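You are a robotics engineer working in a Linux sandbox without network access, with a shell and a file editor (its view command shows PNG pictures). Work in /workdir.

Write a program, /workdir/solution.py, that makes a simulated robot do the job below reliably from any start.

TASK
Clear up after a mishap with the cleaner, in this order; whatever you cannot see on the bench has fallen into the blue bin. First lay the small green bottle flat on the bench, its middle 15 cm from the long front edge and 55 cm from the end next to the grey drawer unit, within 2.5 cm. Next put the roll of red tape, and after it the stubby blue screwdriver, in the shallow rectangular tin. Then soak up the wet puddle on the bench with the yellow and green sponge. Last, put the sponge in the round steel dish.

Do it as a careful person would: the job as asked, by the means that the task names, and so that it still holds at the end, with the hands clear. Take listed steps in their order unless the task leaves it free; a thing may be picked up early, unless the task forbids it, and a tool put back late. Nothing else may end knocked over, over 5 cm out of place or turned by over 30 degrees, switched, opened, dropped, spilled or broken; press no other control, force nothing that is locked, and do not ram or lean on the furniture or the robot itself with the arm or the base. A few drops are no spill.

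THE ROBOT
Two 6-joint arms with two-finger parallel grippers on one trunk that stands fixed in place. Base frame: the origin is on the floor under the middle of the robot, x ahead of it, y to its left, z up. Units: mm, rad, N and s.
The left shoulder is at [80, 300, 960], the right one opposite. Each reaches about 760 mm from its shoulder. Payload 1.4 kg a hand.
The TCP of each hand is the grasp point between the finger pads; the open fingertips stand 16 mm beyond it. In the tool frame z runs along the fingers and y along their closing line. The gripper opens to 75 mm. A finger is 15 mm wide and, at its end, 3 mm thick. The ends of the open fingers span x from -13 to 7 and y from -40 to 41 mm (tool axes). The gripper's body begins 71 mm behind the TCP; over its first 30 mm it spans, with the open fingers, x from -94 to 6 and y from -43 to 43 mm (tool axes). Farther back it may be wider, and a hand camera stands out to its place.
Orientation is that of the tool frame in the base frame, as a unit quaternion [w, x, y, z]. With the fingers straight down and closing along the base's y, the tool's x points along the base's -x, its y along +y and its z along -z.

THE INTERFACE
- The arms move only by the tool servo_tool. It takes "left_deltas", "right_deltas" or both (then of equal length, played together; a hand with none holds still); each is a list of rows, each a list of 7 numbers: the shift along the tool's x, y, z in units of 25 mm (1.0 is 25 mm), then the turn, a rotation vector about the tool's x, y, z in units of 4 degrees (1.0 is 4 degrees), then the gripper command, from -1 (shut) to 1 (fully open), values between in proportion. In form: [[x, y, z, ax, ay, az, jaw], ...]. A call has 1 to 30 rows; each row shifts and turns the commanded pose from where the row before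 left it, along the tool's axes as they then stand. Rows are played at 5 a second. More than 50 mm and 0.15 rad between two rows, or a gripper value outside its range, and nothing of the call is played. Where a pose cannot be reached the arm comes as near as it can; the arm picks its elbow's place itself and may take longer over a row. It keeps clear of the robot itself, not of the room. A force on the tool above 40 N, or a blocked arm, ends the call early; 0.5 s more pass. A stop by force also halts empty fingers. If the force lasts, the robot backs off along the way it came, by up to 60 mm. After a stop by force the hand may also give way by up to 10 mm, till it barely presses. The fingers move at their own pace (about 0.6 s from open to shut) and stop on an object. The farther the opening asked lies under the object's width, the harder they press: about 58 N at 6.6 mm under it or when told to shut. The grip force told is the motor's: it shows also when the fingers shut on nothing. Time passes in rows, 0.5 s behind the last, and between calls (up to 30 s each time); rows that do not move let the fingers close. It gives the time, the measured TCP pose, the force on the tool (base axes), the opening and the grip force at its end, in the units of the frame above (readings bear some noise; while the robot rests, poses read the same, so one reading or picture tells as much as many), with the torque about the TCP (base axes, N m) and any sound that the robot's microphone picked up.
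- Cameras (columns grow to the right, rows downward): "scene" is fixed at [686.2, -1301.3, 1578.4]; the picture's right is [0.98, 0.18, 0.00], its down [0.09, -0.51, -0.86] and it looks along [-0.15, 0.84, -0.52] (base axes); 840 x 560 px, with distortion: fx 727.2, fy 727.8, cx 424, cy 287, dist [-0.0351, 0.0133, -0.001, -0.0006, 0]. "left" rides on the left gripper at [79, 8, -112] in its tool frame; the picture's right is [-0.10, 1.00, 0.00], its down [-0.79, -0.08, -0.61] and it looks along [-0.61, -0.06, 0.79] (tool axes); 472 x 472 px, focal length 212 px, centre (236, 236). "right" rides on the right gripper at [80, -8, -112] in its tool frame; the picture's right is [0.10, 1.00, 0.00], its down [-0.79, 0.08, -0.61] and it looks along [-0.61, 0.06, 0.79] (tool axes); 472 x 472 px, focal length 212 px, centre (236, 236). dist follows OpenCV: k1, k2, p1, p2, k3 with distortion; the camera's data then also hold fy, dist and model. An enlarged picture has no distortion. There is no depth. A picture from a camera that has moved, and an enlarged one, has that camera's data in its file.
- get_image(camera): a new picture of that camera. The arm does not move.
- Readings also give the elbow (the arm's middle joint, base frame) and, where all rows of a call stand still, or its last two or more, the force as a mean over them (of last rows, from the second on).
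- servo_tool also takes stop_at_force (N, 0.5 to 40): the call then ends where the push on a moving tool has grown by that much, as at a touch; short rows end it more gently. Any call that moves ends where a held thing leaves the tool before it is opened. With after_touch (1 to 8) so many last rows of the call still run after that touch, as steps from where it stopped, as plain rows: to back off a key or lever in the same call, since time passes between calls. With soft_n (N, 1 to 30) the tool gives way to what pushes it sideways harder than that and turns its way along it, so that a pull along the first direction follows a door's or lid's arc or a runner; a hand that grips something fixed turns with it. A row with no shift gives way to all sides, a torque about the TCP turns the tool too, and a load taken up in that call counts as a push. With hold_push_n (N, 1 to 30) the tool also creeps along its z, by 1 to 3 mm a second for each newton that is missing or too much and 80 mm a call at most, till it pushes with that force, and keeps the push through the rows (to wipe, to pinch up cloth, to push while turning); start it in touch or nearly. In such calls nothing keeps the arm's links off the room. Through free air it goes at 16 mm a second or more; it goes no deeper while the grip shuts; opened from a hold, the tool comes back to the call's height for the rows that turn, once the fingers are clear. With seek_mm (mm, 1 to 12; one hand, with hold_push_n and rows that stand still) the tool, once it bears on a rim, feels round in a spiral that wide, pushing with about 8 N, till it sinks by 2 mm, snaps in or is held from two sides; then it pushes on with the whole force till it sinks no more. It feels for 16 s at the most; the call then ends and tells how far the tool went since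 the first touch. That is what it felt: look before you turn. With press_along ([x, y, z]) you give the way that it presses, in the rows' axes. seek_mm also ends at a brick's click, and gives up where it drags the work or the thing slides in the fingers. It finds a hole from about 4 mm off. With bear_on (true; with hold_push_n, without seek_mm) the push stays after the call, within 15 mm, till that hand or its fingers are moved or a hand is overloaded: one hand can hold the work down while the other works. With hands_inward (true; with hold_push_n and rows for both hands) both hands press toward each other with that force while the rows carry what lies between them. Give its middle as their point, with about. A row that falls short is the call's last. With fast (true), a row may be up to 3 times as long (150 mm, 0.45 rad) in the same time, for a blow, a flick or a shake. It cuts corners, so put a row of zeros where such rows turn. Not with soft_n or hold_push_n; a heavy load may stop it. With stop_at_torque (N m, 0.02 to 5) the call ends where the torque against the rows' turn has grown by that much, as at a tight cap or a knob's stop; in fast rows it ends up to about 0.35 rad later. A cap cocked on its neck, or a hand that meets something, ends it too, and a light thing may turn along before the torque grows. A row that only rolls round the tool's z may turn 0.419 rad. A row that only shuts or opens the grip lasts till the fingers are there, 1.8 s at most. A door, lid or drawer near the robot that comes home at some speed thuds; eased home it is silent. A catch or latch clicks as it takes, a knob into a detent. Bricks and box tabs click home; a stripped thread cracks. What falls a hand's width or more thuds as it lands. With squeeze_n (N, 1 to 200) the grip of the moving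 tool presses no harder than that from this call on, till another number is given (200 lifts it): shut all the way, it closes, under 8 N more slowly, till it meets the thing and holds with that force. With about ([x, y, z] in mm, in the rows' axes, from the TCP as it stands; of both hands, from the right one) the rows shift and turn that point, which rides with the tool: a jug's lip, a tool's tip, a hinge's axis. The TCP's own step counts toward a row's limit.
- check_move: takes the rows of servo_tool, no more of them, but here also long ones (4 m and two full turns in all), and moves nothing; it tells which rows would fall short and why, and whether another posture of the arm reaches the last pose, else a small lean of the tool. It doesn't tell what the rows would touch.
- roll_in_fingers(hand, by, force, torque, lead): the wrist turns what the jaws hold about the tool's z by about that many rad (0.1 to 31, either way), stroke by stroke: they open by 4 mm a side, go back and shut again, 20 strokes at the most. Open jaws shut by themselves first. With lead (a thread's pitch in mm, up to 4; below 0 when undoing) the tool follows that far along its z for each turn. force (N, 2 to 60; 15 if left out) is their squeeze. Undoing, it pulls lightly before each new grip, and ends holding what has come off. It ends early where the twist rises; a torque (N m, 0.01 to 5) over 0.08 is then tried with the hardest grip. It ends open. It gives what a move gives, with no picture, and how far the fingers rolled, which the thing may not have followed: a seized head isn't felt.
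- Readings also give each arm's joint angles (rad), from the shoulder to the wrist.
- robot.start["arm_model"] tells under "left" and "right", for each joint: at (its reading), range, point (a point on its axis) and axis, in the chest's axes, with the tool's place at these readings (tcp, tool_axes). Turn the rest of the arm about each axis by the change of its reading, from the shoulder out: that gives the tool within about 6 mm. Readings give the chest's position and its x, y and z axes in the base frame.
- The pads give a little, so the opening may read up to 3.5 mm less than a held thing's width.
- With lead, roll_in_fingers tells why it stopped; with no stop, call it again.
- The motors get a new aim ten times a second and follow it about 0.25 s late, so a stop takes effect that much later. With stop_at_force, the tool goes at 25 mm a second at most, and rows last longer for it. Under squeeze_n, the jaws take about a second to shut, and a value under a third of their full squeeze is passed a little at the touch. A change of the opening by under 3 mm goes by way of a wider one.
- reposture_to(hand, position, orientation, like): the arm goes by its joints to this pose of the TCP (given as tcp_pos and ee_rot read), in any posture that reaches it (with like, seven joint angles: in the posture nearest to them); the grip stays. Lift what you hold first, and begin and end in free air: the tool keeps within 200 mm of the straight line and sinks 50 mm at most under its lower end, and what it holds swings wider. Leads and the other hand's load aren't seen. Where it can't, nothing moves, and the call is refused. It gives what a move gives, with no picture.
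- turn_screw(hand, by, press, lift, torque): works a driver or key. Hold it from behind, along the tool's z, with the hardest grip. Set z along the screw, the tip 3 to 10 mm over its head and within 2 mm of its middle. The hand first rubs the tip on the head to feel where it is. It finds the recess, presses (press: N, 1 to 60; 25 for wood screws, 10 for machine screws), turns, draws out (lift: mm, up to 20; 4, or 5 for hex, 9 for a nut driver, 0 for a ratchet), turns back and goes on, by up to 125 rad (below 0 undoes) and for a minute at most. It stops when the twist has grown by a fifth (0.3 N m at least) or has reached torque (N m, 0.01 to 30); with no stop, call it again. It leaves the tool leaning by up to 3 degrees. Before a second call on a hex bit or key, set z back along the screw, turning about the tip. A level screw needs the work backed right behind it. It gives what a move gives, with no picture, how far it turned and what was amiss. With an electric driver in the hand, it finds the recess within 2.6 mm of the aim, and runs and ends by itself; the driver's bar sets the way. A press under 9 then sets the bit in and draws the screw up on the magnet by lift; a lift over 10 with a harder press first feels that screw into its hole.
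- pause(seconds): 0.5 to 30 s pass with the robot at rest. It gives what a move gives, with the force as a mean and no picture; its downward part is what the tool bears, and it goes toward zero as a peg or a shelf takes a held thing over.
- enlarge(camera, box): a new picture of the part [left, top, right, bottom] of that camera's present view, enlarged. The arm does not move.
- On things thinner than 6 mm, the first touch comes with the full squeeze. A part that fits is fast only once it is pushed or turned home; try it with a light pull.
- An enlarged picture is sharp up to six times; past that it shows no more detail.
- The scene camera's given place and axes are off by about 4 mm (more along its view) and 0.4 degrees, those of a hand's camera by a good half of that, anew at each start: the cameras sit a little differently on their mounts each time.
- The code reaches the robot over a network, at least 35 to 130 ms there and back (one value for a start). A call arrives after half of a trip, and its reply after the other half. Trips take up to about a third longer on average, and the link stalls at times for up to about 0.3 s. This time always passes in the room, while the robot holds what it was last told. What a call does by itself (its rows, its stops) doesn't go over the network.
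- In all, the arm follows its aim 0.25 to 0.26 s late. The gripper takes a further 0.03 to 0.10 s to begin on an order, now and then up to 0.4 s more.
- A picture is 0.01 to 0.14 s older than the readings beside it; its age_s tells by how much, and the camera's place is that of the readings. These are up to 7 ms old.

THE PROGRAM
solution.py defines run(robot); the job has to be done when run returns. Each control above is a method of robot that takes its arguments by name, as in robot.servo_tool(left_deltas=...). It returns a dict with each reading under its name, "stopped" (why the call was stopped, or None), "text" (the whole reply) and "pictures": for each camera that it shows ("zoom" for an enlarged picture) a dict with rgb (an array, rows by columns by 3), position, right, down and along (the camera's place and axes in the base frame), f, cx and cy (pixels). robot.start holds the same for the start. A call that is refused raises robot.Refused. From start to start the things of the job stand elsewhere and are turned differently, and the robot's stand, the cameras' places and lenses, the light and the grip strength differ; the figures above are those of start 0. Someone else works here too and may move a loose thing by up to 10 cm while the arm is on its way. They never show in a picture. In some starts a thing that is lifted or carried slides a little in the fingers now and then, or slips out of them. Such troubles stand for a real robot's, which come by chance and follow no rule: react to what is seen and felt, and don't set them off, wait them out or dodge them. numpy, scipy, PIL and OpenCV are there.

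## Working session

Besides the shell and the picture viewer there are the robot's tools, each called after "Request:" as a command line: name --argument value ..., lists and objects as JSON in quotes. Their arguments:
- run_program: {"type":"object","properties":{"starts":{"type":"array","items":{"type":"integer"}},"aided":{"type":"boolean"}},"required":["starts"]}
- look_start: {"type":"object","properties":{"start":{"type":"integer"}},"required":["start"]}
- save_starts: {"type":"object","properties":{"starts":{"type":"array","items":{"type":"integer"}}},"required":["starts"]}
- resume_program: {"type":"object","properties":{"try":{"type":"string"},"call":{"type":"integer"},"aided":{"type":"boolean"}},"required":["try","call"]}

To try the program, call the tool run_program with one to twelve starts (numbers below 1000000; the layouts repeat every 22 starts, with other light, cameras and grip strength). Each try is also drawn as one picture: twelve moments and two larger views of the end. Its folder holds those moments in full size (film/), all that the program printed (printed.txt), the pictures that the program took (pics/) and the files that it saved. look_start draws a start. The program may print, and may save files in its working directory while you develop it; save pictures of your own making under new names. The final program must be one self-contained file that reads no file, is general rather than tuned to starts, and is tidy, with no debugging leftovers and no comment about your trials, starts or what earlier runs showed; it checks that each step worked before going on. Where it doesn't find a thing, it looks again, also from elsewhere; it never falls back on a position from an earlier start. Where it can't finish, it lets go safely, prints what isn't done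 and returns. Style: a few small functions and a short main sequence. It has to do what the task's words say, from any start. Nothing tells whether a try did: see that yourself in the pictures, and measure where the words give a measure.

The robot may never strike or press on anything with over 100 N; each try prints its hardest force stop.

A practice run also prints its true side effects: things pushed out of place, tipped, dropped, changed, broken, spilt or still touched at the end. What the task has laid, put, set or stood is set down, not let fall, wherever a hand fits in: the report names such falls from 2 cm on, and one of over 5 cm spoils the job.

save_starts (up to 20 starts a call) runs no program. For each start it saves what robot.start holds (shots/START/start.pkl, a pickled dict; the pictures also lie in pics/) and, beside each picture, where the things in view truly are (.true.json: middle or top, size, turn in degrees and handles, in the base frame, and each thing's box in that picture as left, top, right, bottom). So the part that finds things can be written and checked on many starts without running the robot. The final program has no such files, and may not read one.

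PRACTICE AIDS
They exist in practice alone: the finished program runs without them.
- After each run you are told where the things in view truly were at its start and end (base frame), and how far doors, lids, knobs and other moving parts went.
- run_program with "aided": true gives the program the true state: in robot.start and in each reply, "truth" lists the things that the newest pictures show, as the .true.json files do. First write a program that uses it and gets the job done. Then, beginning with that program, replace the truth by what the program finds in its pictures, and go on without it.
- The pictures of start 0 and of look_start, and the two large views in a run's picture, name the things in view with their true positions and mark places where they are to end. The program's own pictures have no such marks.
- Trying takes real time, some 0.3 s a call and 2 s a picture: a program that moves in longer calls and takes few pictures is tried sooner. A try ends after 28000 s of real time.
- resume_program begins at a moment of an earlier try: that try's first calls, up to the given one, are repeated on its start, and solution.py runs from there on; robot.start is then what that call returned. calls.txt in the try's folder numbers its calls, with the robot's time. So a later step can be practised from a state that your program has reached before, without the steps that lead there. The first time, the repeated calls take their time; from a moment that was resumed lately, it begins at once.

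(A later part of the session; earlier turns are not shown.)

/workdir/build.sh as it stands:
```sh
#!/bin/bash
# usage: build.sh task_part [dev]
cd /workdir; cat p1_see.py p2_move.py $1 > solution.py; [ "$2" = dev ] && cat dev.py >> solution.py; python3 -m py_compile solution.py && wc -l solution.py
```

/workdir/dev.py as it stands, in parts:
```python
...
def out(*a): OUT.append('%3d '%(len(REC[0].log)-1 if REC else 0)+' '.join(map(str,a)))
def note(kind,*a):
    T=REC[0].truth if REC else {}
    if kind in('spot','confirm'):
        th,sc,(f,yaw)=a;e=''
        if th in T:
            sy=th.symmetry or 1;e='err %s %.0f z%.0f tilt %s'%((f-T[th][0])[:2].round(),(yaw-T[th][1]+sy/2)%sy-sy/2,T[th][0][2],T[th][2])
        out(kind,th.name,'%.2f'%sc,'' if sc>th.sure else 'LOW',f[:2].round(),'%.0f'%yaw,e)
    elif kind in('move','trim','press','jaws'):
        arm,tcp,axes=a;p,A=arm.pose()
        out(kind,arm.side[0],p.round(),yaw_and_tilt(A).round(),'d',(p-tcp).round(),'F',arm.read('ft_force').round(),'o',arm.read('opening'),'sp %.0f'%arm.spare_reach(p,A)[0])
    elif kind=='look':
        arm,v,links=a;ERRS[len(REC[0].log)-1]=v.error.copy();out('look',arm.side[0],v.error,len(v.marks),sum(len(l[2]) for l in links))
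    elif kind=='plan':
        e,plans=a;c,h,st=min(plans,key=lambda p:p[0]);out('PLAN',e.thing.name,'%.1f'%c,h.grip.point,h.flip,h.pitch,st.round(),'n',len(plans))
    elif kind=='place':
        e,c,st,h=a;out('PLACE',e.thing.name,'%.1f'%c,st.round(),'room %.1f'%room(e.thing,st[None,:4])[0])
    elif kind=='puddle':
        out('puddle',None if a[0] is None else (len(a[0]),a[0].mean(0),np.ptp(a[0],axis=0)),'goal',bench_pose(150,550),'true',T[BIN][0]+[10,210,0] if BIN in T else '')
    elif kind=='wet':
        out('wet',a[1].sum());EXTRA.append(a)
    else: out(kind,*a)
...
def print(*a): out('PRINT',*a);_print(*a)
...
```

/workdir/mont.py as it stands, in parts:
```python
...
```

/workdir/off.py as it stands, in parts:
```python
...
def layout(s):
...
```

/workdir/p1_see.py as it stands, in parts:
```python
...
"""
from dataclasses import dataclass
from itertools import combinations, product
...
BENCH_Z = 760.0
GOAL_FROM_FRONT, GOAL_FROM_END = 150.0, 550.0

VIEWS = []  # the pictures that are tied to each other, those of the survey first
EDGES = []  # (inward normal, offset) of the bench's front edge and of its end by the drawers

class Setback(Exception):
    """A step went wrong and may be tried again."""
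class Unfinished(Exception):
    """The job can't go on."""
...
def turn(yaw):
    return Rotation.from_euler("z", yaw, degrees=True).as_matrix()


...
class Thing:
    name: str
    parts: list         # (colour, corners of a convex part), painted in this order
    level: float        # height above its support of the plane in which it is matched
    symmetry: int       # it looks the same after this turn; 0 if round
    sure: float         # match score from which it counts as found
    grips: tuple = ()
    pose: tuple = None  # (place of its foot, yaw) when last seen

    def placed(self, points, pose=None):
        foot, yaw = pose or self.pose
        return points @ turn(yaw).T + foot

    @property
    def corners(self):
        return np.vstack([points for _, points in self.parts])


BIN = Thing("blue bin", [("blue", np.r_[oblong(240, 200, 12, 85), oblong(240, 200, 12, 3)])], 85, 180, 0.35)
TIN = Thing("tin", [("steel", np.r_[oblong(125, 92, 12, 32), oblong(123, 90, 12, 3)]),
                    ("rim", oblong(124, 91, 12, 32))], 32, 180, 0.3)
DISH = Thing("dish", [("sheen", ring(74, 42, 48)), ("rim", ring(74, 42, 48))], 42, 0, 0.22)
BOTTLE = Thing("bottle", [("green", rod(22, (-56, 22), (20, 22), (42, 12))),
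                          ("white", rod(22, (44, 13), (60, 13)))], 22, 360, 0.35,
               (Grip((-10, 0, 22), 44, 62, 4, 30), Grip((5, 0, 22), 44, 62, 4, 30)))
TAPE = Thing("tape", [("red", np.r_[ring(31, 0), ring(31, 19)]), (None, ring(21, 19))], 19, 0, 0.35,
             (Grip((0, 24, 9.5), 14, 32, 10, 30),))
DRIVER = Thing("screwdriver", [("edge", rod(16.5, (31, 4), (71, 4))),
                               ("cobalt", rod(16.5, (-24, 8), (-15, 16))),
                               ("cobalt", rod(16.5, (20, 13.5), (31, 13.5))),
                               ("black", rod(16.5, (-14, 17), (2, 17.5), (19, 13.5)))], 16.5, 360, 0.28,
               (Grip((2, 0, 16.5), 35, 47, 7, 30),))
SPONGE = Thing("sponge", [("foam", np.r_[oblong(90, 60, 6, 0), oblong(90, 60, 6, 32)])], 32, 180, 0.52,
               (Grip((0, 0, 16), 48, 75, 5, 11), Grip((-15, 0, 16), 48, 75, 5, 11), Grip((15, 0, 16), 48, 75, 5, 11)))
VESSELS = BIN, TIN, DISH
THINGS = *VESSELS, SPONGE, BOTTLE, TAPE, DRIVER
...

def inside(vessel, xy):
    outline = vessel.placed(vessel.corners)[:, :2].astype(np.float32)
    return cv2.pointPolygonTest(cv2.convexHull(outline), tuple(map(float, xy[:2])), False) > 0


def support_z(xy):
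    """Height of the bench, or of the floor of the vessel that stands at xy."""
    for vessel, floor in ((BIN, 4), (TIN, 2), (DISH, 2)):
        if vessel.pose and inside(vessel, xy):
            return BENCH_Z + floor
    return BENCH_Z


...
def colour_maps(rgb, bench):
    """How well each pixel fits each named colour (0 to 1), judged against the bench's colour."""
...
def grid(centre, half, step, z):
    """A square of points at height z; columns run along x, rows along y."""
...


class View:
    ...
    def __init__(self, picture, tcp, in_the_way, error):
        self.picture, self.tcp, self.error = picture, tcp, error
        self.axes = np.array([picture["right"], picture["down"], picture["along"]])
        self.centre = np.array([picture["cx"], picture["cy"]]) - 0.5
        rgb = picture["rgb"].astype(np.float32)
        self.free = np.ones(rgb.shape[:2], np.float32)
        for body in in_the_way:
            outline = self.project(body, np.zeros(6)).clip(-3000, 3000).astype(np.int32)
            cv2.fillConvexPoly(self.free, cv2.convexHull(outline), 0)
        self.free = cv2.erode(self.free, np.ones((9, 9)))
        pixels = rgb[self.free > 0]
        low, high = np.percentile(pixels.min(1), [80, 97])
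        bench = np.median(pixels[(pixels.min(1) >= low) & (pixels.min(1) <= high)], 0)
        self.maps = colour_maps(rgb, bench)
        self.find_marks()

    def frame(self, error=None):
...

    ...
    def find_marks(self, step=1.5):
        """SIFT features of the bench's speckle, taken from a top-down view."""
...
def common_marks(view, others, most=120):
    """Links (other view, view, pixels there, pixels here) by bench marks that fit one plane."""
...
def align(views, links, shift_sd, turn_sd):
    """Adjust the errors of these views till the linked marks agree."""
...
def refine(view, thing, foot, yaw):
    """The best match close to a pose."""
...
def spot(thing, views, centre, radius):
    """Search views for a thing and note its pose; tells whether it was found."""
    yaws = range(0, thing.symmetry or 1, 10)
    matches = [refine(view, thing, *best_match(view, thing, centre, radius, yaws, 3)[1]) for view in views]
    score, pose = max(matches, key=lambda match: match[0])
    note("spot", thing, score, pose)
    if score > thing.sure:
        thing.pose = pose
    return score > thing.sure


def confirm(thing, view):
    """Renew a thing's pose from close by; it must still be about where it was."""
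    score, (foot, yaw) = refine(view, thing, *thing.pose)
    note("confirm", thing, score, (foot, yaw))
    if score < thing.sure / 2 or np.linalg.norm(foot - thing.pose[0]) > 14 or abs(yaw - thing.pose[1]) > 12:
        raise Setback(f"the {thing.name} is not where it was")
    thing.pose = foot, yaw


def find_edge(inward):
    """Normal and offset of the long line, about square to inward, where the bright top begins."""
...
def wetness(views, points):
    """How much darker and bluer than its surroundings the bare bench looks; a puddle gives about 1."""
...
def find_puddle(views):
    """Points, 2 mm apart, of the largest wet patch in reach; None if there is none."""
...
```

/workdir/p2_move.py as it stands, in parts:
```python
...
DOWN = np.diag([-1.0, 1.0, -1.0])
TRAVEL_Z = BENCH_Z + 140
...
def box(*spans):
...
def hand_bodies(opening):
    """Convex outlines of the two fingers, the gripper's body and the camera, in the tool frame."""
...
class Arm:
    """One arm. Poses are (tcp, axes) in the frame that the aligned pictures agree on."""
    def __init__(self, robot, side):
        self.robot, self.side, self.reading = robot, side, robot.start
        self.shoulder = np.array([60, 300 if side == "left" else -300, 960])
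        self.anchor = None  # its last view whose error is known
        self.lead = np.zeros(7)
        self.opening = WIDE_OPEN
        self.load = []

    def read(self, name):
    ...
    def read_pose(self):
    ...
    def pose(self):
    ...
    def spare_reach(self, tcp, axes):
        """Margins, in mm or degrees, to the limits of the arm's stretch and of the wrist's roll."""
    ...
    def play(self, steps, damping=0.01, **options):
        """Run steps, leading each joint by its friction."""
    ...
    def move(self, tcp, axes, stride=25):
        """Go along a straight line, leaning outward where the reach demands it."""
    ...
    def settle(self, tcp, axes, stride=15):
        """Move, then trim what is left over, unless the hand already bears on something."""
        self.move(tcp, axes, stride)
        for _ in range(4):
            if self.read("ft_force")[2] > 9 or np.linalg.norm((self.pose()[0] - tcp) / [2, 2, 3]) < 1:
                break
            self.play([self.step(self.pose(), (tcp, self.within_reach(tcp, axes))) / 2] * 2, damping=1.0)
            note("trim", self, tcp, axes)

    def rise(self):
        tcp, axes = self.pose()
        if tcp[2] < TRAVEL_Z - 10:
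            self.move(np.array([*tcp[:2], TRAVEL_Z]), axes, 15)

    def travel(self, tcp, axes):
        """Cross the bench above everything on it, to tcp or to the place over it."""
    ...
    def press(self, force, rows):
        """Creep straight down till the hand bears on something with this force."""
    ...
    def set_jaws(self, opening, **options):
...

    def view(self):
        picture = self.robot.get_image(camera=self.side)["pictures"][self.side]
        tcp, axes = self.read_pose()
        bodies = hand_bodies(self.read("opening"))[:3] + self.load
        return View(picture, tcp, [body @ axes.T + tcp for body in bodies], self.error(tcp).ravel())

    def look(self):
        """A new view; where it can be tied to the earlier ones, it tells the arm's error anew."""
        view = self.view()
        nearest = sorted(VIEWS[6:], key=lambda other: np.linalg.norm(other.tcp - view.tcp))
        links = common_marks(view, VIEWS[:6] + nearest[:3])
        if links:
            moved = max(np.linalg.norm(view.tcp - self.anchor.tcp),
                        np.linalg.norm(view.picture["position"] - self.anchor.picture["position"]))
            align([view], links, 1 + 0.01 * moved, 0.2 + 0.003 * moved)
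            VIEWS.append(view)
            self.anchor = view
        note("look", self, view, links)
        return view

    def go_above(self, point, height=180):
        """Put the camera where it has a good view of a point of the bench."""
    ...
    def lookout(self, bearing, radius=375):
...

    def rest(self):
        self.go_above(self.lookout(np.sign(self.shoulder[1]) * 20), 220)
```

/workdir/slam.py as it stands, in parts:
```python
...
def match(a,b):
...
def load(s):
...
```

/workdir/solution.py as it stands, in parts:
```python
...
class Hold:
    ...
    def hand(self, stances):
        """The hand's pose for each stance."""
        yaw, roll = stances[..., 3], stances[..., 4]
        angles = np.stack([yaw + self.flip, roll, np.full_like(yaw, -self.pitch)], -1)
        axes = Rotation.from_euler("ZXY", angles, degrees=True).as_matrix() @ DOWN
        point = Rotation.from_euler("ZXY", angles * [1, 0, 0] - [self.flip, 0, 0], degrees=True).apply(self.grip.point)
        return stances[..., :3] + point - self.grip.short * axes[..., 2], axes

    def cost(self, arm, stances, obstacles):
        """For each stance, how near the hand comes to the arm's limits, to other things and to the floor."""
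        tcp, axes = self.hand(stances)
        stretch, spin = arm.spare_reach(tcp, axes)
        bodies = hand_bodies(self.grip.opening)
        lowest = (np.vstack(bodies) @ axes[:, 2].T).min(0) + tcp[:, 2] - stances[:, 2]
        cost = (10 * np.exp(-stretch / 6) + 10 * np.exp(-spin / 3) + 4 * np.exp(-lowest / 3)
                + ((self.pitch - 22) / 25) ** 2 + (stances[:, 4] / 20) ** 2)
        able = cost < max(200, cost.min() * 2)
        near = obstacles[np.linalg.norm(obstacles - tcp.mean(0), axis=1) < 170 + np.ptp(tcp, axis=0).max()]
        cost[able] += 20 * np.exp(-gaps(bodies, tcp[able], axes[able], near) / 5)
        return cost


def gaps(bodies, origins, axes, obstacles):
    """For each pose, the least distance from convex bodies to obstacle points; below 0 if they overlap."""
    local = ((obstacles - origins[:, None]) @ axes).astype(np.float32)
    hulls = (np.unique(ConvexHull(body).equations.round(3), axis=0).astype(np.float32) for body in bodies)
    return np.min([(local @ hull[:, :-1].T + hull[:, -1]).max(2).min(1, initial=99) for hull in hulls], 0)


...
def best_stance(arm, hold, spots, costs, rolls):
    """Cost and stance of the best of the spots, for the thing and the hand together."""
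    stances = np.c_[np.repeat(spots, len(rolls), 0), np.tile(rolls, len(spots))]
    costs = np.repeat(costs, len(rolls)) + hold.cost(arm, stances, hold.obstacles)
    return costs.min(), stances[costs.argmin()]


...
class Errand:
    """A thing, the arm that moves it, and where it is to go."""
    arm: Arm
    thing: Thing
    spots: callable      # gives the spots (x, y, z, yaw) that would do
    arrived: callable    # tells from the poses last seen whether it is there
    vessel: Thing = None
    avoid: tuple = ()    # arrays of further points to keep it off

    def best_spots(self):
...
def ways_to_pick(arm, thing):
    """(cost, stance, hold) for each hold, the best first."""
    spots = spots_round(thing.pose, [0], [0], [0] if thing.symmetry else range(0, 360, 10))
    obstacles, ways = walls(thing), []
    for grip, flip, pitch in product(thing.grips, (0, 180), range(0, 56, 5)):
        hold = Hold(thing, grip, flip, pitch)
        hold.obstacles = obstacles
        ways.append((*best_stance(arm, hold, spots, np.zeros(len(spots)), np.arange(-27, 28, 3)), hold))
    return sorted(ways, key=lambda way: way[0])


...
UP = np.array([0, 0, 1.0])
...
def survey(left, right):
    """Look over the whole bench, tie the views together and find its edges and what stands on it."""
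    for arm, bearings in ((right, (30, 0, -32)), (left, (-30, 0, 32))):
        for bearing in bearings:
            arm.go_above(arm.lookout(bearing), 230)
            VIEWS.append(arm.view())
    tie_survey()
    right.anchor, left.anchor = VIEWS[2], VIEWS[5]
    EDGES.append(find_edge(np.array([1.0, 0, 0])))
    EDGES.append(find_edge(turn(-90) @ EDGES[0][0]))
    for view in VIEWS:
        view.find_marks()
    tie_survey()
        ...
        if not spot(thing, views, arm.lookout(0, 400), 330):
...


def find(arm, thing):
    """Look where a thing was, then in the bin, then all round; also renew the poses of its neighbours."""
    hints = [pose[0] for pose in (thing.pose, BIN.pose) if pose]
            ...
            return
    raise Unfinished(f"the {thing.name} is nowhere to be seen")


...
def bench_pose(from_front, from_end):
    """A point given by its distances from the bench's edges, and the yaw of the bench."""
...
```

```bash
cd /workdir && mkdir -p old && cp p1_see.py p2_move.py p3_task.py dev.py old/ && grep -h puddle runs/010_*/dev.txt && cat > p3_task.py <<'E'


# ---------------------------------------------------------------- choosing grips and places
# A spot is a row (x, y, z, yaw) for a thing's foot; a stance adds how the hand rolls about its x.

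@dataclass
class Hold:
    thing: Thing
    grip: Grip
    flip: int   # 0 or 180: which way round the hand is
    pitch: int  # how far the hand leans, about the closing line
    shift: tuple = (0, 0, 0)  # how far the thing is seen to sit from where it was meant to

    def hand(self, stances):
        """The hand's pose for each stance."""
        yaw, roll = stances[..., 3], stances[..., 4]
        angles = np.stack([yaw + self.flip, roll, np.full_like(yaw, -self.pitch)], -1)
        axes = Rotation.from_euler("ZXY", angles, degrees=True).as_matrix() @ DOWN
        point = turn(yaw) @ np.subtract(self.grip.point, self.shift)
        return stances[..., :3] + point - self.grip.short * axes[..., 2], axes

    def cost(self, arm, stances, obstacles):
        """For each stance, how near the hand comes to the arm's limits, to other things and to the floor."""
        tcp, axes = self.hand(stances)
        stretch, spin = arm.spare_reach(tcp, axes)
        bodies = hand_bodies(self.grip.opening)
        lowest = (np.vstack(bodies) @ axes[:, 2].T).min(0) + tcp[:, 2] - stances[:, 2]
        cost = (10 * np.exp(-stretch / 6) + 10 * np.exp(-spin / 3) + 4 * np.exp(-lowest / 3)
                + ((self.pitch - 22) / 25) ** 2 + (stances[:, 4] / 20) ** 2 + abs(self.grip.point[0]) / 10)
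        able = cost < max(200, cost.min() * 2)
        near = obstacles[np.linalg.norm(obstacles - tcp.mean(0), axis=1) < 170 + np.ptp(tcp, axis=0).max()]
        cost[able] += 20 * np.exp(-gaps(bodies, tcp[able], axes[able], near) / 5)
        return cost

    def best_stance(self, arm, spots, costs, rolls, obstacles):
        """Cost and stance of the best of the spots, for the thing and the hand together."""
        stances = np.c_[np.repeat(spots, len(rolls), 0), np.tile(rolls, len(spots))]
        costs = np.repeat(costs, len(rolls)) + self.cost(arm, stances, obstacles)
        return costs.min(), stances[costs.argmin()]


def gaps(bodies, origins, axes, obstacles):
    """For each pose, the least distance from convex bodies to obstacle points; below 0 if they overlap."""
    local = ((obstacles - origins[:, None]) @ axes).astype(np.float32)
    hulls = (np.unique(ConvexHull(body).equations.round(3), axis=0).astype(np.float32) for body in bodies)
    return np.min([(local @ hull[:, :-1].T + hull[:, -1]).max(2).min(1, initial=99) for hull in hulls], 0)


def walls(but, drops=(0, 14, 35, 60)):
    """Points round the top of each thing that stands about, and down its sides."""
    points = []
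    for thing in (thing for thing in THINGS if thing.pose and thing is not but):
        for part in (thing.placed(part) for _, part in thing.parts):
            hull = np.array([(*p[:2], part[:, 2].max()) for p in part[ConvexHull(part[:, :2]).vertices]])
            points += [np.linspace(a, b, int(np.linalg.norm(b - a) / 7) + 1, endpoint=False) - drop * UP
                       for a, b in zip(hull, np.roll(hull, -1, 0)) for drop in drops]
    points = np.vstack(points)
    points = points[np.unique((points / 5).round(), axis=0, return_index=True)[1]]
    return points[points[:, 2] > BENCH_Z]


def spots_round(pose, xs, ys, yaws):
    """Spots on a grid in the frame of a pose."""
    local = box(xs, ys, [0], yaws)
    return np.c_[local[:, :3] @ turn(pose[1]).T + [*pose[0][:2], support_z(pose[0])], local[:, 3] + pose[1]]


@dataclass
class Errand:
    """A thing, the arm that moves it, and where it is to go."""
    arm: Arm
    thing: Thing
    spots: callable       # gives the spots that would do
    vessel: Thing = None
    avoid: tuple = ()     # arrays of further points to keep it off

    def roomy_spots(self):
        """The spots, with a cost for how tight they are; on the bench, the best few of each yaw."""
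        spots = self.spots()
        if self.vessel:
            return spots, np.zeros(len(spots))
        obstacles = np.vstack([walls(self.thing, [0]), *self.avoid])[:, :2]
        near = obstacles[cdist(obstacles, spots[:, :2]).min(1) < 110]
        room = gaps([self.thing.corners[:, :2]], spots[:, :2], turn(spots[:, 3])[:, :2, :2], near)
        by_yaw = [np.flatnonzero(spots[:, 3] == yaw) for yaw in np.unique(spots[:, 3])]
        best = np.concatenate([group[room[group].argsort()[-6:]] for group in by_yaw])
        return spots[best], 20 * np.exp(-room[best] / 15)

    def plan(self, holds):
        """Of (cost, stance at the pick, hold) in rising order, the best with a stance at the place added."""
        places, obstacles, best = self.roomy_spots(), walls(self.thing), (np.inf,)
        for pick_cost, pick, hold in holds:
            if pick_cost < best[0]:
                rolls = range(-24, 25, 6) if self.thing.symmetry == 360 else [0]
                cost, place = hold.best_stance(self.arm, *places, rolls, obstacles)
                best = min(best, (pick_cost + cost, pick, hold, place), key=lambda plan: plan[0])
        note("plan", self, best)
        return best[1:]

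    def place(self):
        """The best stance for the thing as it is held."""
        return self.plan([(0, None, self.arm.hold)])[2]


def ways_to_pick(arm, thing):
    """(cost, stance, hold) for each hold, the best first."""
    spots = spots_round(thing.pose, [0], [0], [0] if thing.symmetry else range(0, 360, 10))
    holds = [Hold(thing, *choice) for choice in product(thing.grips, (0, 180), range(0, 56, 5))]
    choices = spots, np.zeros(len(spots)), range(-27, 28, 3), walls(thing)
    return sorted([(*hold.best_stance(arm, *choices), hold) for hold in holds], key=lambda way: way[0])


# ---------------------------------------------------------------- looking, picking and placing

def tie_survey():
    pairs = [(a, b) for a, b in combinations(VIEWS, 2) if np.linalg.norm(a.tcp - b.tcp) < 450]
    for view in VIEWS:
        view.find_marks()
    links = [link for a, b in pairs for link in common_marks(b, [a], 60)]
    for view in VIEWS:
        view.error = np.zeros(6)
    align(VIEWS, links, 4, 3)


def survey(left, right):
    """Look over the whole bench, tie the views together and find its edges and what stands on it."""
    for arm, bearings in ((right, (30, 0, -32)), (left, (-30, 0, 32))):
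        for bearing in bearings:
            arm.go_above(arm.lookout(bearing), 230)
            VIEWS.append(arm.view())
    tie_survey()
    right.anchor, left.anchor = VIEWS[2], VIEWS[5]
    EDGES.append(find_edge(np.array([1.0, 0, 0])))
    EDGES.append(find_edge(turn(-90) @ EDGES[0][0]))
    tie_survey()
    for thing, arm, views in ((BIN, right, VIEWS[:3]), (TIN, right, VIEWS[:3]),
                              (DISH, left, VIEWS[3:]), (SPONGE, left, [VIEWS[0], *VIEWS[3:]])):
        if not spot(thing, views, arm.lookout(0, 400), 330):
            find(arm, thing)


def find(arm, thing):
    """Look where a thing was, then in the bin, then all round; also renew the poses of its neighbours."""
    for point in [pose[0] for pose in (thing.pose, BIN.pose) if pose] + arm.search_points():
        arm.go_above(point)
        view = arm.look()
        if spot(thing, [view], point, 150) or spot(thing, [view], point, 40):
            for other in THINGS:
                foot = (other.pose or BIN.pose or thing.pose)[0]
                if other is not thing and not arm.hold and np.linalg.norm(foot - thing.pose[0]) < 150:
                    spot(other, [view], foot, 110)
            return
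    raise Unfinished(f"the {thing.name} is nowhere to be seen")


def pick_up(errand):
    """Come down on the thing, looking twice on the way, grip it and lift it."""
    arm, thing = errand.arm, errand.thing
    stance, hold, _ = errand.plan(ways_to_pick(arm, thing))
    arm.set_jaws(hold.grip.opening)
    arm.travel(*hold.hand(stance))
    for height in (45, 25):
        stance = follow(thing, arm.look(), stance)
        tcp, axes = hold.hand(stance)
        arm.settle(tcp + height * UP, axes)
    arm.lower(tcp, axes, 9)
    arm.set_jaws(0, squeeze_n=hold.grip.squeeze)
    arm.hold, arm.load = hold, [(thing.placed(thing.corners) - tcp) @ axes]
    arm.check_hold()
    arm.rise()
    arm.check_hold()


def follow(thing, view, stance):
    """The stance, moved along with a thing as a new view shows it."""
    foot, yaw = thing.pose
    confirm(thing, view)
    return np.r_[thing.placed((stance[:3] - foot) @ turn(yaw)), stance[3] + thing.pose[1] - yaw, stance[4]]


def see_how_held(arm, stance):
    """A ring swivels as the jaws shut on its wall: see where it sits, as if it were down already."""
    hold, (tcp, axes), (goal, goal_axes) = arm.hold, arm.read_pose(), arm.hold.hand(stance)
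    view, matches = arm.view(with_load=True), []
    for sunk in (-4, 0, 4):
        view.error = np.r_[goal + sunk * UP - tcp, Rotation.from_matrix(goal_axes @ axes.T).as_rotvec(degrees=True)]
        matches.append(refine(view, hold.thing, stance[:3], 0))
    score, (foot, _) = max(matches, key=lambda match: match[0])
    if score > hold.thing.sure:
        hold.shift += (foot - stance[:3]) * [1, 1, 0] @ turn(stance[3])
    note("held", [(round(m[0], 2), ((m[1][0] - stance[:3]) @ turn(stance[3]))[:2]) for m in matches])


def set_down(errand, allowed):
    """Lower the held thing clear of a vessel's walls, slide it home, and let go if it is low enough."""
    arm, vessel, way_in = errand.arm, errand.vessel, np.zeros(3)
    if vessel:
        find(arm, vessel)
    stance = errand.place()
    tcp, axes = arm.hold.hand(stance)
    arm.travel(tcp, axes)
    arm.look()
    arm.settle(tcp + 60 * UP, axes)
    view = arm.look()
    if vessel:
        stance = follow(vessel, view, stance)
        way_in[:2] = turn(vessel.pose[1])[:2, :2] @ np.clip(-vessel.local(stance[:3])[:2], -9, 9)
    if not errand.thing.symmetry:
        see_how_held(arm, stance)
    arm.check_hold()
    tcp, axes = arm.hold.hand(stance)
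    arm.settle(tcp + way_in + 45 * UP, axes)
    arm.settle(tcp + way_in + 16 * UP, axes, 8)
    if np.linalg.norm(way_in) > 5:
        arm.settle(tcp - way_in / 3 + 16 * UP, axes, 4)
    arm.lower(tcp - way_in / 3 - 3 * UP, axes, allowed)
    arm.let_go()
    errand.thing.pose = stance[:3], stance[3]


def run_errand(errand, arrived):
    """Pick and place till a look from above shows the thing in place; it grows less fussy with each go."""
    arm, placed, blocked = errand.arm, 0, 0
    for _ in range(10):
        try:
            if not arm.hold:
                find(arm, errand.thing)
                if arrived(placed):
                    return
                pick_up(errand)
            set_down(errand, 12 + 5 * blocked)
            placed += 1
        except Setback as setback:
            arm.recover(setback)
            blocked += bool(arm.hold)
    raise Unfinished(f"the {errand.thing.name} could not be put in its place")


# ---------------------------------------------------------------- the job

def bottle_goal():
    """Where the bottle's middle is to lie, and the yaw of the bench."""
    (front, front_offset), (end, end_offset) = EDGES
    point = front * (front_offset + GOAL_FROM_FRONT) + end * (end_offset + GOAL_FROM_END) + BENCH_Z * UP
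    return point, np.degrees(np.arctan2(front[1], front[0]))


def off_goal(thing):
    return np.linalg.norm(thing.pose[0] - bottle_goal()[0])


def look_for_puddle(arms):
    puddle = find_puddle(VIEWS)
    for arm, point in [(arm, point) for arm in arms for point in arm.search_points()]:
        if puddle is None:
            arm.go_above(point)
            puddle = find_puddle([arm.look()])
    if puddle is None:
        raise Unfinished("the puddle is nowhere to be seen")
    note("puddle", puddle)
    return puddle


def clear_sponge_away(arm, puddle):
    """A sponge that lies where the bottle is to go waits on a free part of the bench."""
    spots = spots_round(bottle_goal(), (-60, -30, 0), range(200, 481, 20), range(0, 360, 15))
    run_errand(Errand(arm, SPONGE, lambda: spots, avoid=(puddle[::10],)), lambda _: off_goal(SPONGE) > 170)
    arm.rest()


def lay_bottle(arm, puddle):
    spots = spots_round(bottle_goal(), [0], [0], range(0, 360, 5))
    run_errand(Errand(arm, BOTTLE, lambda: spots, avoid=(puddle[::10],)),
               lambda placed: off_goal(BOTTLE) < min(9 + 3 * placed, 20))


def driver_spots(corners):
    """Spots with the handle in one of these corners of the tin and the shaft toward its other end."""
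    return np.vstack([spots_round(TIN.pose, [35 * x], [17 * y], 90 + 90 * x + x * y * np.arange(-10, 41, 10))
                      for x, y in corners])


def tin_tape(arm):
    """The screwdriver fits only with the tape right in the corner across from its handle."""
    if not DRIVER.pose:
        find(arm, DRIVER)
    handle = Errand(arm, DRIVER, lambda: driver_spots(box((-1, 1), (-1, 1))), TIN).plan(ways_to_pick(arm, DRIVER))[2]
    x, y, _ = -np.sign(TIN.local(handle[:3])) * TAPE_CORNER
    run_errand(Errand(arm, TAPE, lambda: spots_round(TIN.pose, [x], [y], range(0, 360, 10)), TIN),
               lambda placed: (abs(TIN.local(TAPE.pose[0]) - [x, y, 2]) < min(5 * placed ** 3, 60)).all()
               and inside(TIN, TAPE.pose[0], 25))


def tin_driver(arm):
    corner = -np.sign(TIN.local(TAPE.pose[0])[:2])
    run_errand(Errand(arm, DRIVER, lambda: driver_spots([corner]), TIN), lambda _: inside(TIN, DRIVER.pose[0], 5))
    arm.rest()


def dab(errand, wet):
    """Press the held sponge down, spot by spot, so that its middle part covers all the wet points."""
    arm, stance, cover = errand.arm, errand.place(), np.array([30, 16])
    arm.travel(*arm.hold.hand(stance))
    arm.look()
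    local = (wet @ turn(stance[3]))[:, :2]
    middle, spread = (local.max(0) + local.min(0)) / 2, np.maximum(np.ptp(local, axis=0) / 2 - cover, 0)
    for x, y in product(*map(np.linspace, middle - spread, middle + spread, np.ceil(spread / cover).astype(int) + 1)):
        tcp, axes = arm.hold.hand(np.r_[turn(stance[3]) @ [x, y, BENCH_Z], stance[3:]])
        arm.settle(tcp + 18 * UP, axes)
        arm.press(5, 14)
        arm.check_hold()
        arm.move(arm.pose()[0] + 30 * UP, axes, 10)


def still_wet(arm, puddle):
    """The points of the puddle that don't look dry."""
    middle = puddle.mean(0)
    arm.go_above(middle + turn(arm.bearing(middle)) @ [20, 0, 0], 150)
    points = grid(middle, 150, 2, BENCH_Z)
    level = wetness([arm.look()], points)
    was_wet = cdist(points.reshape(-1, 3), puddle[::3]).min(1).reshape(level.shape) < 10
    wet = cv2.morphologyEx((was_wet & ~(level < 0.3)).astype(np.uint8), cv2.MORPH_OPEN, np.ones((3, 3)))
    note("wet", level, wet)
    return points[wet > 0]


def soak_up(arm, puddle):
    """Dab till the bench looks dry; the sponge stays in the hand."""
    spots = spots_round((puddle.mean(0), 0), [0], [0], range(0, 360, 10))
    errand, wet = Errand(arm, SPONGE, lambda: spots), puddle
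    for _ in range(8):
        try:
            if not arm.hold:
                find(arm, SPONGE)
                pick_up(errand)
            dab(errand, wet)
            wet = still_wet(arm, puddle)
            if len(wet) < 12:
                return
        except Setback as setback:
            arm.recover(setback)
    raise Unfinished("the bench stays wet")


def dish_sponge(arm):
    run_errand(Errand(arm, SPONGE, lambda: spots_round(DISH.pose, [0], [0], range(0, 360, 10)), DISH),
               lambda _: inside(DISH, SPONGE.pose[0], 45))
    arm.rest()


def check_bottle(arm, puddle):
    """A round bottle rolls at a touch, so look at it once more."""
    find(arm, BOTTLE)
    if off_goal(BOTTLE) > 20:
        lay_bottle(arm, puddle)
    arm.rest()


def run(robot):
    left, right = arms = Arm(robot, "left"), Arm(robot, "right")
    to_do = {"clear the bottle's place": lambda: clear_sponge_away(left, puddle),
             "lay the bottle flat": lambda: lay_bottle(right, puddle),
             "put the tape in the tin": lambda: tin_tape(right),
             "put the screwdriver in the tin": lambda: tin_driver(right),
             "soak up the puddle": lambda: soak_up(left, puddle),
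             "put the sponge in the dish": lambda: dish_sponge(left),
             "check the bottle": lambda: check_bottle(right, puddle)}
    try:
        survey(left, right)
        puddle = look_for_puddle(arms)
        for name in list(to_do):
            to_do[name]()
            del to_do[name]
    except (Setback, Unfinished, robot.Refused) as trouble:
        print(f"Stopped, because {trouble}. Not done: {', '.join(to_do)}.")
        for arm in arms:
            with suppress(Setback, robot.Refused):
                arm.give_up()
E
python3 - <<'E'
import re
s=open('/workdir/p1_see.py').read()
def rep(a,b):
    global s
    assert s.count(a)==1,(a,s.count(a)); s=s.replace(a,b)
rep("from dataclasses","from contextlib import suppress\nfrom dataclasses")
rep("GOAL_FROM_FRONT, GOAL_FROM_END = 150.0, 550.0\n","GOAL_FROM_FRONT, GOAL_FROM_END = 150.0, 550.0\nTAPE_CORNER = np.array([28.5, 11.5, 0])  # the tape's middle when it lies in a corner of the tin\nUP = np.array([0, 0, 1.0])\n")
rep('''    return Rotation.from_euler("z", yaw, degrees=True).as_matrix()''','''    return Rotation.from_rotvec(np.multiply.outer(yaw, UP), degrees=True).as_matrix()''')
rep('''    @property
    def corners''','''    def local(self, points):
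        return (points - self.pose[0]) @ turn(self.pose[1])

    @property
    def corners''')
rep('''def inside(vessel, xy):
    outline = vessel.placed(vessel.corners)[:, :2].astype(np.float32)
    return cv2.pointPolygonTest(cv2.convexHull(outline), tuple(map(float, xy[:2])), False) > 0''','''def inside(vessel, xy, margin=0):
    outline = vessel.placed(vessel.corners)[:, :2].astype(np.float32)
    return cv2.pointPolygonTest(cv2.convexHull(outline), tuple(map(float, xy[:2])), True) > margin''')
rep("(DISH, 2)","(DISH, 12)")
rep('''        self.maps = colour_maps(rgb, bench)
        self.find_marks()
''','''        self.maps = colour_maps(rgb, bench)
''')
rep('''    if score > thing.sure:
        thing.pose = pose
    return score > thing.sure
''','''    few_look_alikes = thing not in VESSELS and support_z(pose[0]) > BENCH_Z
    found = score > thing.sure * (0.6 if few_look_alikes else 1)
    thing.pose = pose if found else thing.pose
    return found
''')
rep('''    """Renew a thing's pose from close by; it must still be about where it was."""''','''    """Renew a thing's pose from close by, trusting a slanting view less along its line of sight."""''')
rep('''    if score < thing.sure / 2 or np.linalg.norm(foot - thing.pose[0]) > 14 or abs(yaw - thing.pose[1]) > 12:
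        raise Setback(f"the {thing.name} is not where it was")
    thing.pose = foot, yaw
''','''    shift, sight = foot - thing.pose[0], foot + thing.level * UP - view.frame()[0]
    if score < thing.sure * 0.4 or np.linalg.norm(shift) > 20 or abs(yaw - thing.pose[1]) > 14:
        raise Setback(f"the {thing.name} is not where it was")
    slant = sight * [1, 1, 0] / np.linalg.norm(sight)
    thing.pose = foot - slant * (shift @ slant), yaw
''')
rep("16.5, 360, 0.28,","16.5, 360, 0.42,")
open('/workdir/p1_see.py','w').write(s)

s=open('/workdir/p2_move.py').read()
rep("        self.load = []\n","        self.hold, self.load = None, []  # what it holds, and that thing's outline in the tool frame\n")
rep('''        """Move, then trim what is left over, unless the hand already bears on something."""
        self.move(tcp, axes, stride)
        for _ in range(4):
            if self.read("ft_force")[2] > 9 or np.linalg.norm((self.pose()[0] - tcp) / [2, 2, 3]) < 1:
                break
''','''        """Move, then trim what is left over, unless the hand already bears on something."""
        self.move(tcp, axes, stride)
        for _ in range(4):
            left = self.pose()[0] - tcp
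            if np.linalg.norm(left / [2, 2, 3]) < 1 or (left[2] > 0 and self.read("ft_force")[2] > 4.5):
                break
''')
rep('''    def rise(self):
        tcp, axes = self.pose()
        if tcp[2] < TRAVEL_Z - 10:
            self.move(np.array([*tcp[:2], TRAVEL_Z]), axes, 15)
''','''    def lower(self, tcp, axes, allowed):
        self.settle(tcp, axes, 8)
        if self.pose()[0][2] > tcp[2] + allowed:
            raise Setback(f"something is under the {self.side} hand")

    def rise(self):
        tcp, axes = self.pose()
        if tcp[2] < TRAVEL_Z - 80:
            self.move(tcp + 35 * UP, axes, 8)
        if tcp[2] < TRAVEL_Z - 10:
            self.move(np.array([*tcp[:2], TRAVEL_Z]), axes, 15)
''')
rep('''    def view(self):
        picture = self.robot.get_image(camera=self.side)["pictures"][self.side]
        tcp, axes = self.read_pose()
        bodies = hand_bodies(self.read("opening"))[:3] + self.load
''','''    def check_hold(self):
        if abs(self.read("opening") / self.hold.grip.width - 1) > 0.6:
            tcp, thing = self.pose()[0], self.hold.thing
            thing.pose = np.array([*tcp[:2], support_z(tcp)]), thing.pose[1]
            self.let_go()
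            raise Setback(f"the {thing.name} is not in the hand")

    def let_go(self):
        self.set_jaws(self.hold.grip.opening)
        self.hold, self.load = None, []
        self.rise()

    def recover(self, setback):
        """Lift the hand clear, and open it if it has lost its load."""
        print(f"Trying again, because {setback}.")
        self.play([np.zeros(6)] * 3)
        if self.hold:
            with suppress(Setback):
                self.check_hold()
        self.rise()

    def give_up(self):
        """Set down what the hand holds, on the spot."""
        if self.hold:
            for _ in range(3):
                self.press(3, 20)
            self.let_go()
        self.rise()

    def view(self, with_load=False):
        picture = self.robot.get_image(camera=self.side)["pictures"][self.side]
        tcp, axes = self.read_pose()
        bodies = hand_bodies(self.read("opening"))[:3] + ([] if with_load else self.load)
''')
rep('''        view = self.view()
''','''        view = self.view()
        view.find_marks()
''')
rep('''    def rest(self):''','''    def search_points(self):
        return [self.lookout(bearing, radius) for radius in (490, 380) for bearing in (-32, -10, 12, 34)]

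    def rest(self):''')
open('/workdir/p2_move.py','w').write(s)

s=open('/workdir/dev.py').read()
a=s.index("    elif kind=='plan':");b=s.index("    elif kind=='puddle':")
s=s[:a]+'''    elif kind=='plan':
        e,(c,pick,h,pl)=a;out('PLAN' if pick is not None else 'PLACE',e.thing.name,'%.1f'%c,h.grip.point,h.flip,h.pitch,pick.round() if pick is not None else '',pl.round(),('loc %s %.0f'%(e.vessel.local(pl[:3])[:2].round(),(pl[3]-e.vessel.pose[1])%360)) if e.vessel else '')
'''+s[b:]
rep("bench_pose(150,550)","bottle_goal()")
open('/workdir/dev.py','w').write(s)
E
cat > t12.py <<'E'
exec(open('off.py').read())
def margins(arm,hold,st):
    tcp,axes=hold.hand(st[None]);a,b=arm.spare_reach(tcp,axes);g=[gaps([bd],tcp,axes,walls(hold.thing))[0] for bd in hand_bodies(hold.grip.opening)]
    low=(np.vstack(hand_bodies(hold.grip.opening))@axes[0,2]).min()+tcp[0,2]-st[2]
    return 'r%.0f/%.0f g%.0f%s l%.0f'%(a[0],b[0],min(g),'ffbc'[np.argmin(g)],low)
def run_errand(e,arr):
    t=time.time();st,hold,pl=e.plan(ways_to_pick(e.arm,e.thing))
    if e.thing.name[:3] in sys.argv[2]: line.append('%s x%d f%d p%d roll%d %s > roll%d y%.0f %s'%(e.thing.name[:3],hold.grip.point[0],hold.flip,hold.pitch,st[4],margins(e.arm,hold,st),pl[4],(pl[3]-(e.vessel.pose[1] if e.vessel else 0))%360,margins(e.arm,hold,pl))+' t%.0f'%(time.time()-t))
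    e.thing.pose=pl[:3],pl[3]
Arm.rest=lambda s:None
for s in range(int(sys.argv[1]),22,2):
    left,right,B,puddle=layout(s);line=[]
    clear_sponge_away(left,puddle);lay_bottle(right,puddle);tin_tape(right);tin_driver(right)
    print(s,B[:2],' | '.join(line),flush=True)
E
export OMP_NUM_THREADS=1 OPENBLAS_NUM_THREADS=1; (python3 t12.py 0 tap,scr > v/a.txt 2>&1 & python3 t12.py 1 tap,scr > v/b.txt 2>&1; wait); cat v/a.txt v/b.txt
```

```text
 18 puddle (874, array([499.1, 122.6, 760. ]), array([52, 78,  0])) goal (array([577.9,  30.5, 760. ]), np.float64(0.25)) true [580.  30. 802.]
 14 puddle (915, array([453.8, 122.1, 760. ]), array([54, 80,  0])) goal (array([532.2,  35.7, 760. ]), np.float64(-0.25)) true [530.  30. 802.]
0 [ 570. -180.] tap x0 f180 p25 roll-3 r25/86 g8c l0 > roll0 y270 r24/106 g15f l1 t4 | scr x2 f180 p50 roll15 r23/38 g1f l-1 > roll6 y220 r67/79 g1f l3 t1
2 [ 520. -130.] tap x0 f0 p10 roll0 r25/58 g18b l2 > roll0 y90 r51/107 g22f l2 t4 | scr x2 f180 p30 roll18 r25/50 g7f l-2 > roll-12 y350 r94/42 g0f l-0 t1
4 [ 470. -130.] tap x0 f0 p15 roll0 r83/70 g17c l2 > roll0 y130 r66/61 g10f l2 t5 | scr x2 f0 p0 roll-18 r14/0 g11f l-0 > roll-6 y40 r23/74 g1f l5 t1
6 [ 520. -130.] tap x0 f0 p5 roll0 r31/18 g15f l3 > roll0 y90 r87/30 g18f l3 t4 | scr x2 f180 p25 roll18 r14/50 g8f l-2 > roll-12 y350 r122/110 g-0f l0 t1
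8 [ 520. -180.] tap x0 f180 p5 roll0 r45/22 g23f l3 > roll0 y270 r86/38 g18f l3 t4 | scr x2 f0 p0 roll-12 r22/7 g4f l2 > roll-6 y220 r109/66 g1f l5 t1
10 [ 520. -130.] tap x0 f180 p10 roll0 r27/46 g15c l2 > roll0 y270 r17/55 g22f l2 t4 | scr x2 f180 p25 roll18 r14/50 g8f l-2 > roll12 y190 r49/93 g-0f l0 t1
12 [ 520. -180.] tap x0 f0 p15 roll0 r52/62 g17c l2 > roll0 y90 r15/96 g20f l2 t4 | scr x2 f0 p0 roll-12 r22/7 g4f l2 > roll18 y330 r65/12 g2f l-0 t1
14 [ 570. -180.] tap x0 f0 p20 roll0 r20/70 g13c l1 > roll0 y100 r69/33 g10f l1 t4 | scr x2 f180 p50 roll15 r23/38 g1f l-1 > roll6 y40 r137/81 g1f l3 t1
16 [ 520. -230.] tap x0 f180 p30 roll-6 r106/81 g3c l-1 > roll0 y320 r17/80 g9f l1 t5 | scr x2 f0 p10 roll-12 r12/9 g3f l1 > roll-12 y210 r19/80 g0f l1 t1
18 [ 520. -130.] tap x0 f0 p15 roll0 r37/67 g17c l2 > roll0 y130 r84/28 g10f l2 t4 | scr x2 f0 p0 roll-12 r10/1 g4f l2 > roll-6 y40 r74/105 g1f l5 t1
20 [ 470. -130.] tap x0 f0 p10 roll0 r70/60 g18b l2 > roll0 y90 r104/30 g22f l2 t5 | scr x2 f0 p0 roll-18 r14/0 g11f l-0 > roll6 y320 r122/72 g1f l5 t1
1 [ 520. -180.] tap x0 f0 p10 roll0 r41/52 g18b l2 > roll0 y270 r35/37 g22f l2 t4 | scr x2 f0 p0 roll-12 r22/7 g4f l2 > roll6 y140 r59/64 g1f l5 t1
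3 [ 520. -180.] tap x0 f180 p15 roll-3 r15/39 g12f l1 > roll0 y270 r27/97 g20f l2 t4 | scr x2 f0 p0 roll-12 r22/7 g4f l2 > roll-12 y200 r44/22 g1f l2 t1
5 [ 520. -180.] tap x0 f0 p15 roll0 r52/62 g17c l2 > roll0 y130 r91/71 g10f l2 t4 | scr x2 f0 p0 roll-12 r22/7 g4f l2 > roll-6 y40 r36/64 g1f l5 t1
7 [ 570. -180.] tap x0 f0 p15 roll-3 r15/60 g16f l1 > roll0 y270 r99/77 g20f l2 t4 | scr x2 f180 p50 roll15 r23/38 g1f l-1 > roll-6 y140 r99/102 g1f l3 t1
9 [ 470. -180.] tap x0 f0 p10 roll0 r88/54 g18b l2 > roll0 y90 r35/62 g22f l2 t5 | scr x2 f0 p0 roll-18 r22/6 g11f l-0 > roll6 y320 r64/38 g1f l5 t1
11 [ 570. -180.] tap x0 f0 p15 roll-3 r15/60 g16f l1 > roll0 y90 r87/81 g20f l2 t4 | scr x2 f180 p50 roll15 r23/38 g1f l-1 > roll-6 y320 r112/99 g1f l3 t1
13 [ 470. -180.] tap x0 f0 p15 roll0 r100/64 g17c l2 > roll0 y310 r93/39 g10f l2 t5 | scr x2 f0 p0 roll-18 r22/6 g11f l-0 > roll-6 y220 r65/94 g1f l5 t1
15 [ 520. -130.] tap x0 f180 p5 roll0 r31/16 g23f l3 > roll0 y220 r101/63 g8f l3 t4 | scr x2 f0 p0 roll-12 r10/1 g4f l2 > roll6 y140 r66/65 g1f l5 t1
17 [ 520. -180.] tap x0 f180 p5 roll0 r45/22 g23f l3 > roll0 y220 r81/53 g8f l3 t4 | scr x2 f0 p0 roll-12 r22/7 g4f l2 > roll6 y140 r51/74 g1f l5 t1
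19 [ 470. -180.] tap x0 f180 p5 roll0 r80/20 g23f l3 > roll0 y220 r40/49 g8f l3 t5 | scr x2 f0 p0 roll-18 r22/6 g11f l-0 > roll6 y140 r19/78 g1f l5 t1
21 [ 520. -180.] tap x0 f180 p5 roll0 r45/22 g23f l3 > roll0 y90 r71/32 g18f l3 t4 | scr x2 f0 p0 roll-12 r22/7 g4f l2 > roll-6 y40 r95/72 g1f l5 t1
```

```bash
cd /workdir && python3 - <<'E'
s=open('/workdir/p1_see.py').read()
a="    yaws = range(0, thing.symmetry or 1, 10)\n"
assert a in s
s=s.replace(a,"    yaws = np.arange(0, thing.symmetry or 1, 10) + (thing.pose[1] - thing.symmetry / 2 if thing.pose else 0)\n")
open('/workdir/p1_see.py','w').write(s)
E
./build.sh p3_task.py dev
```

```text
1040 solution.py
```

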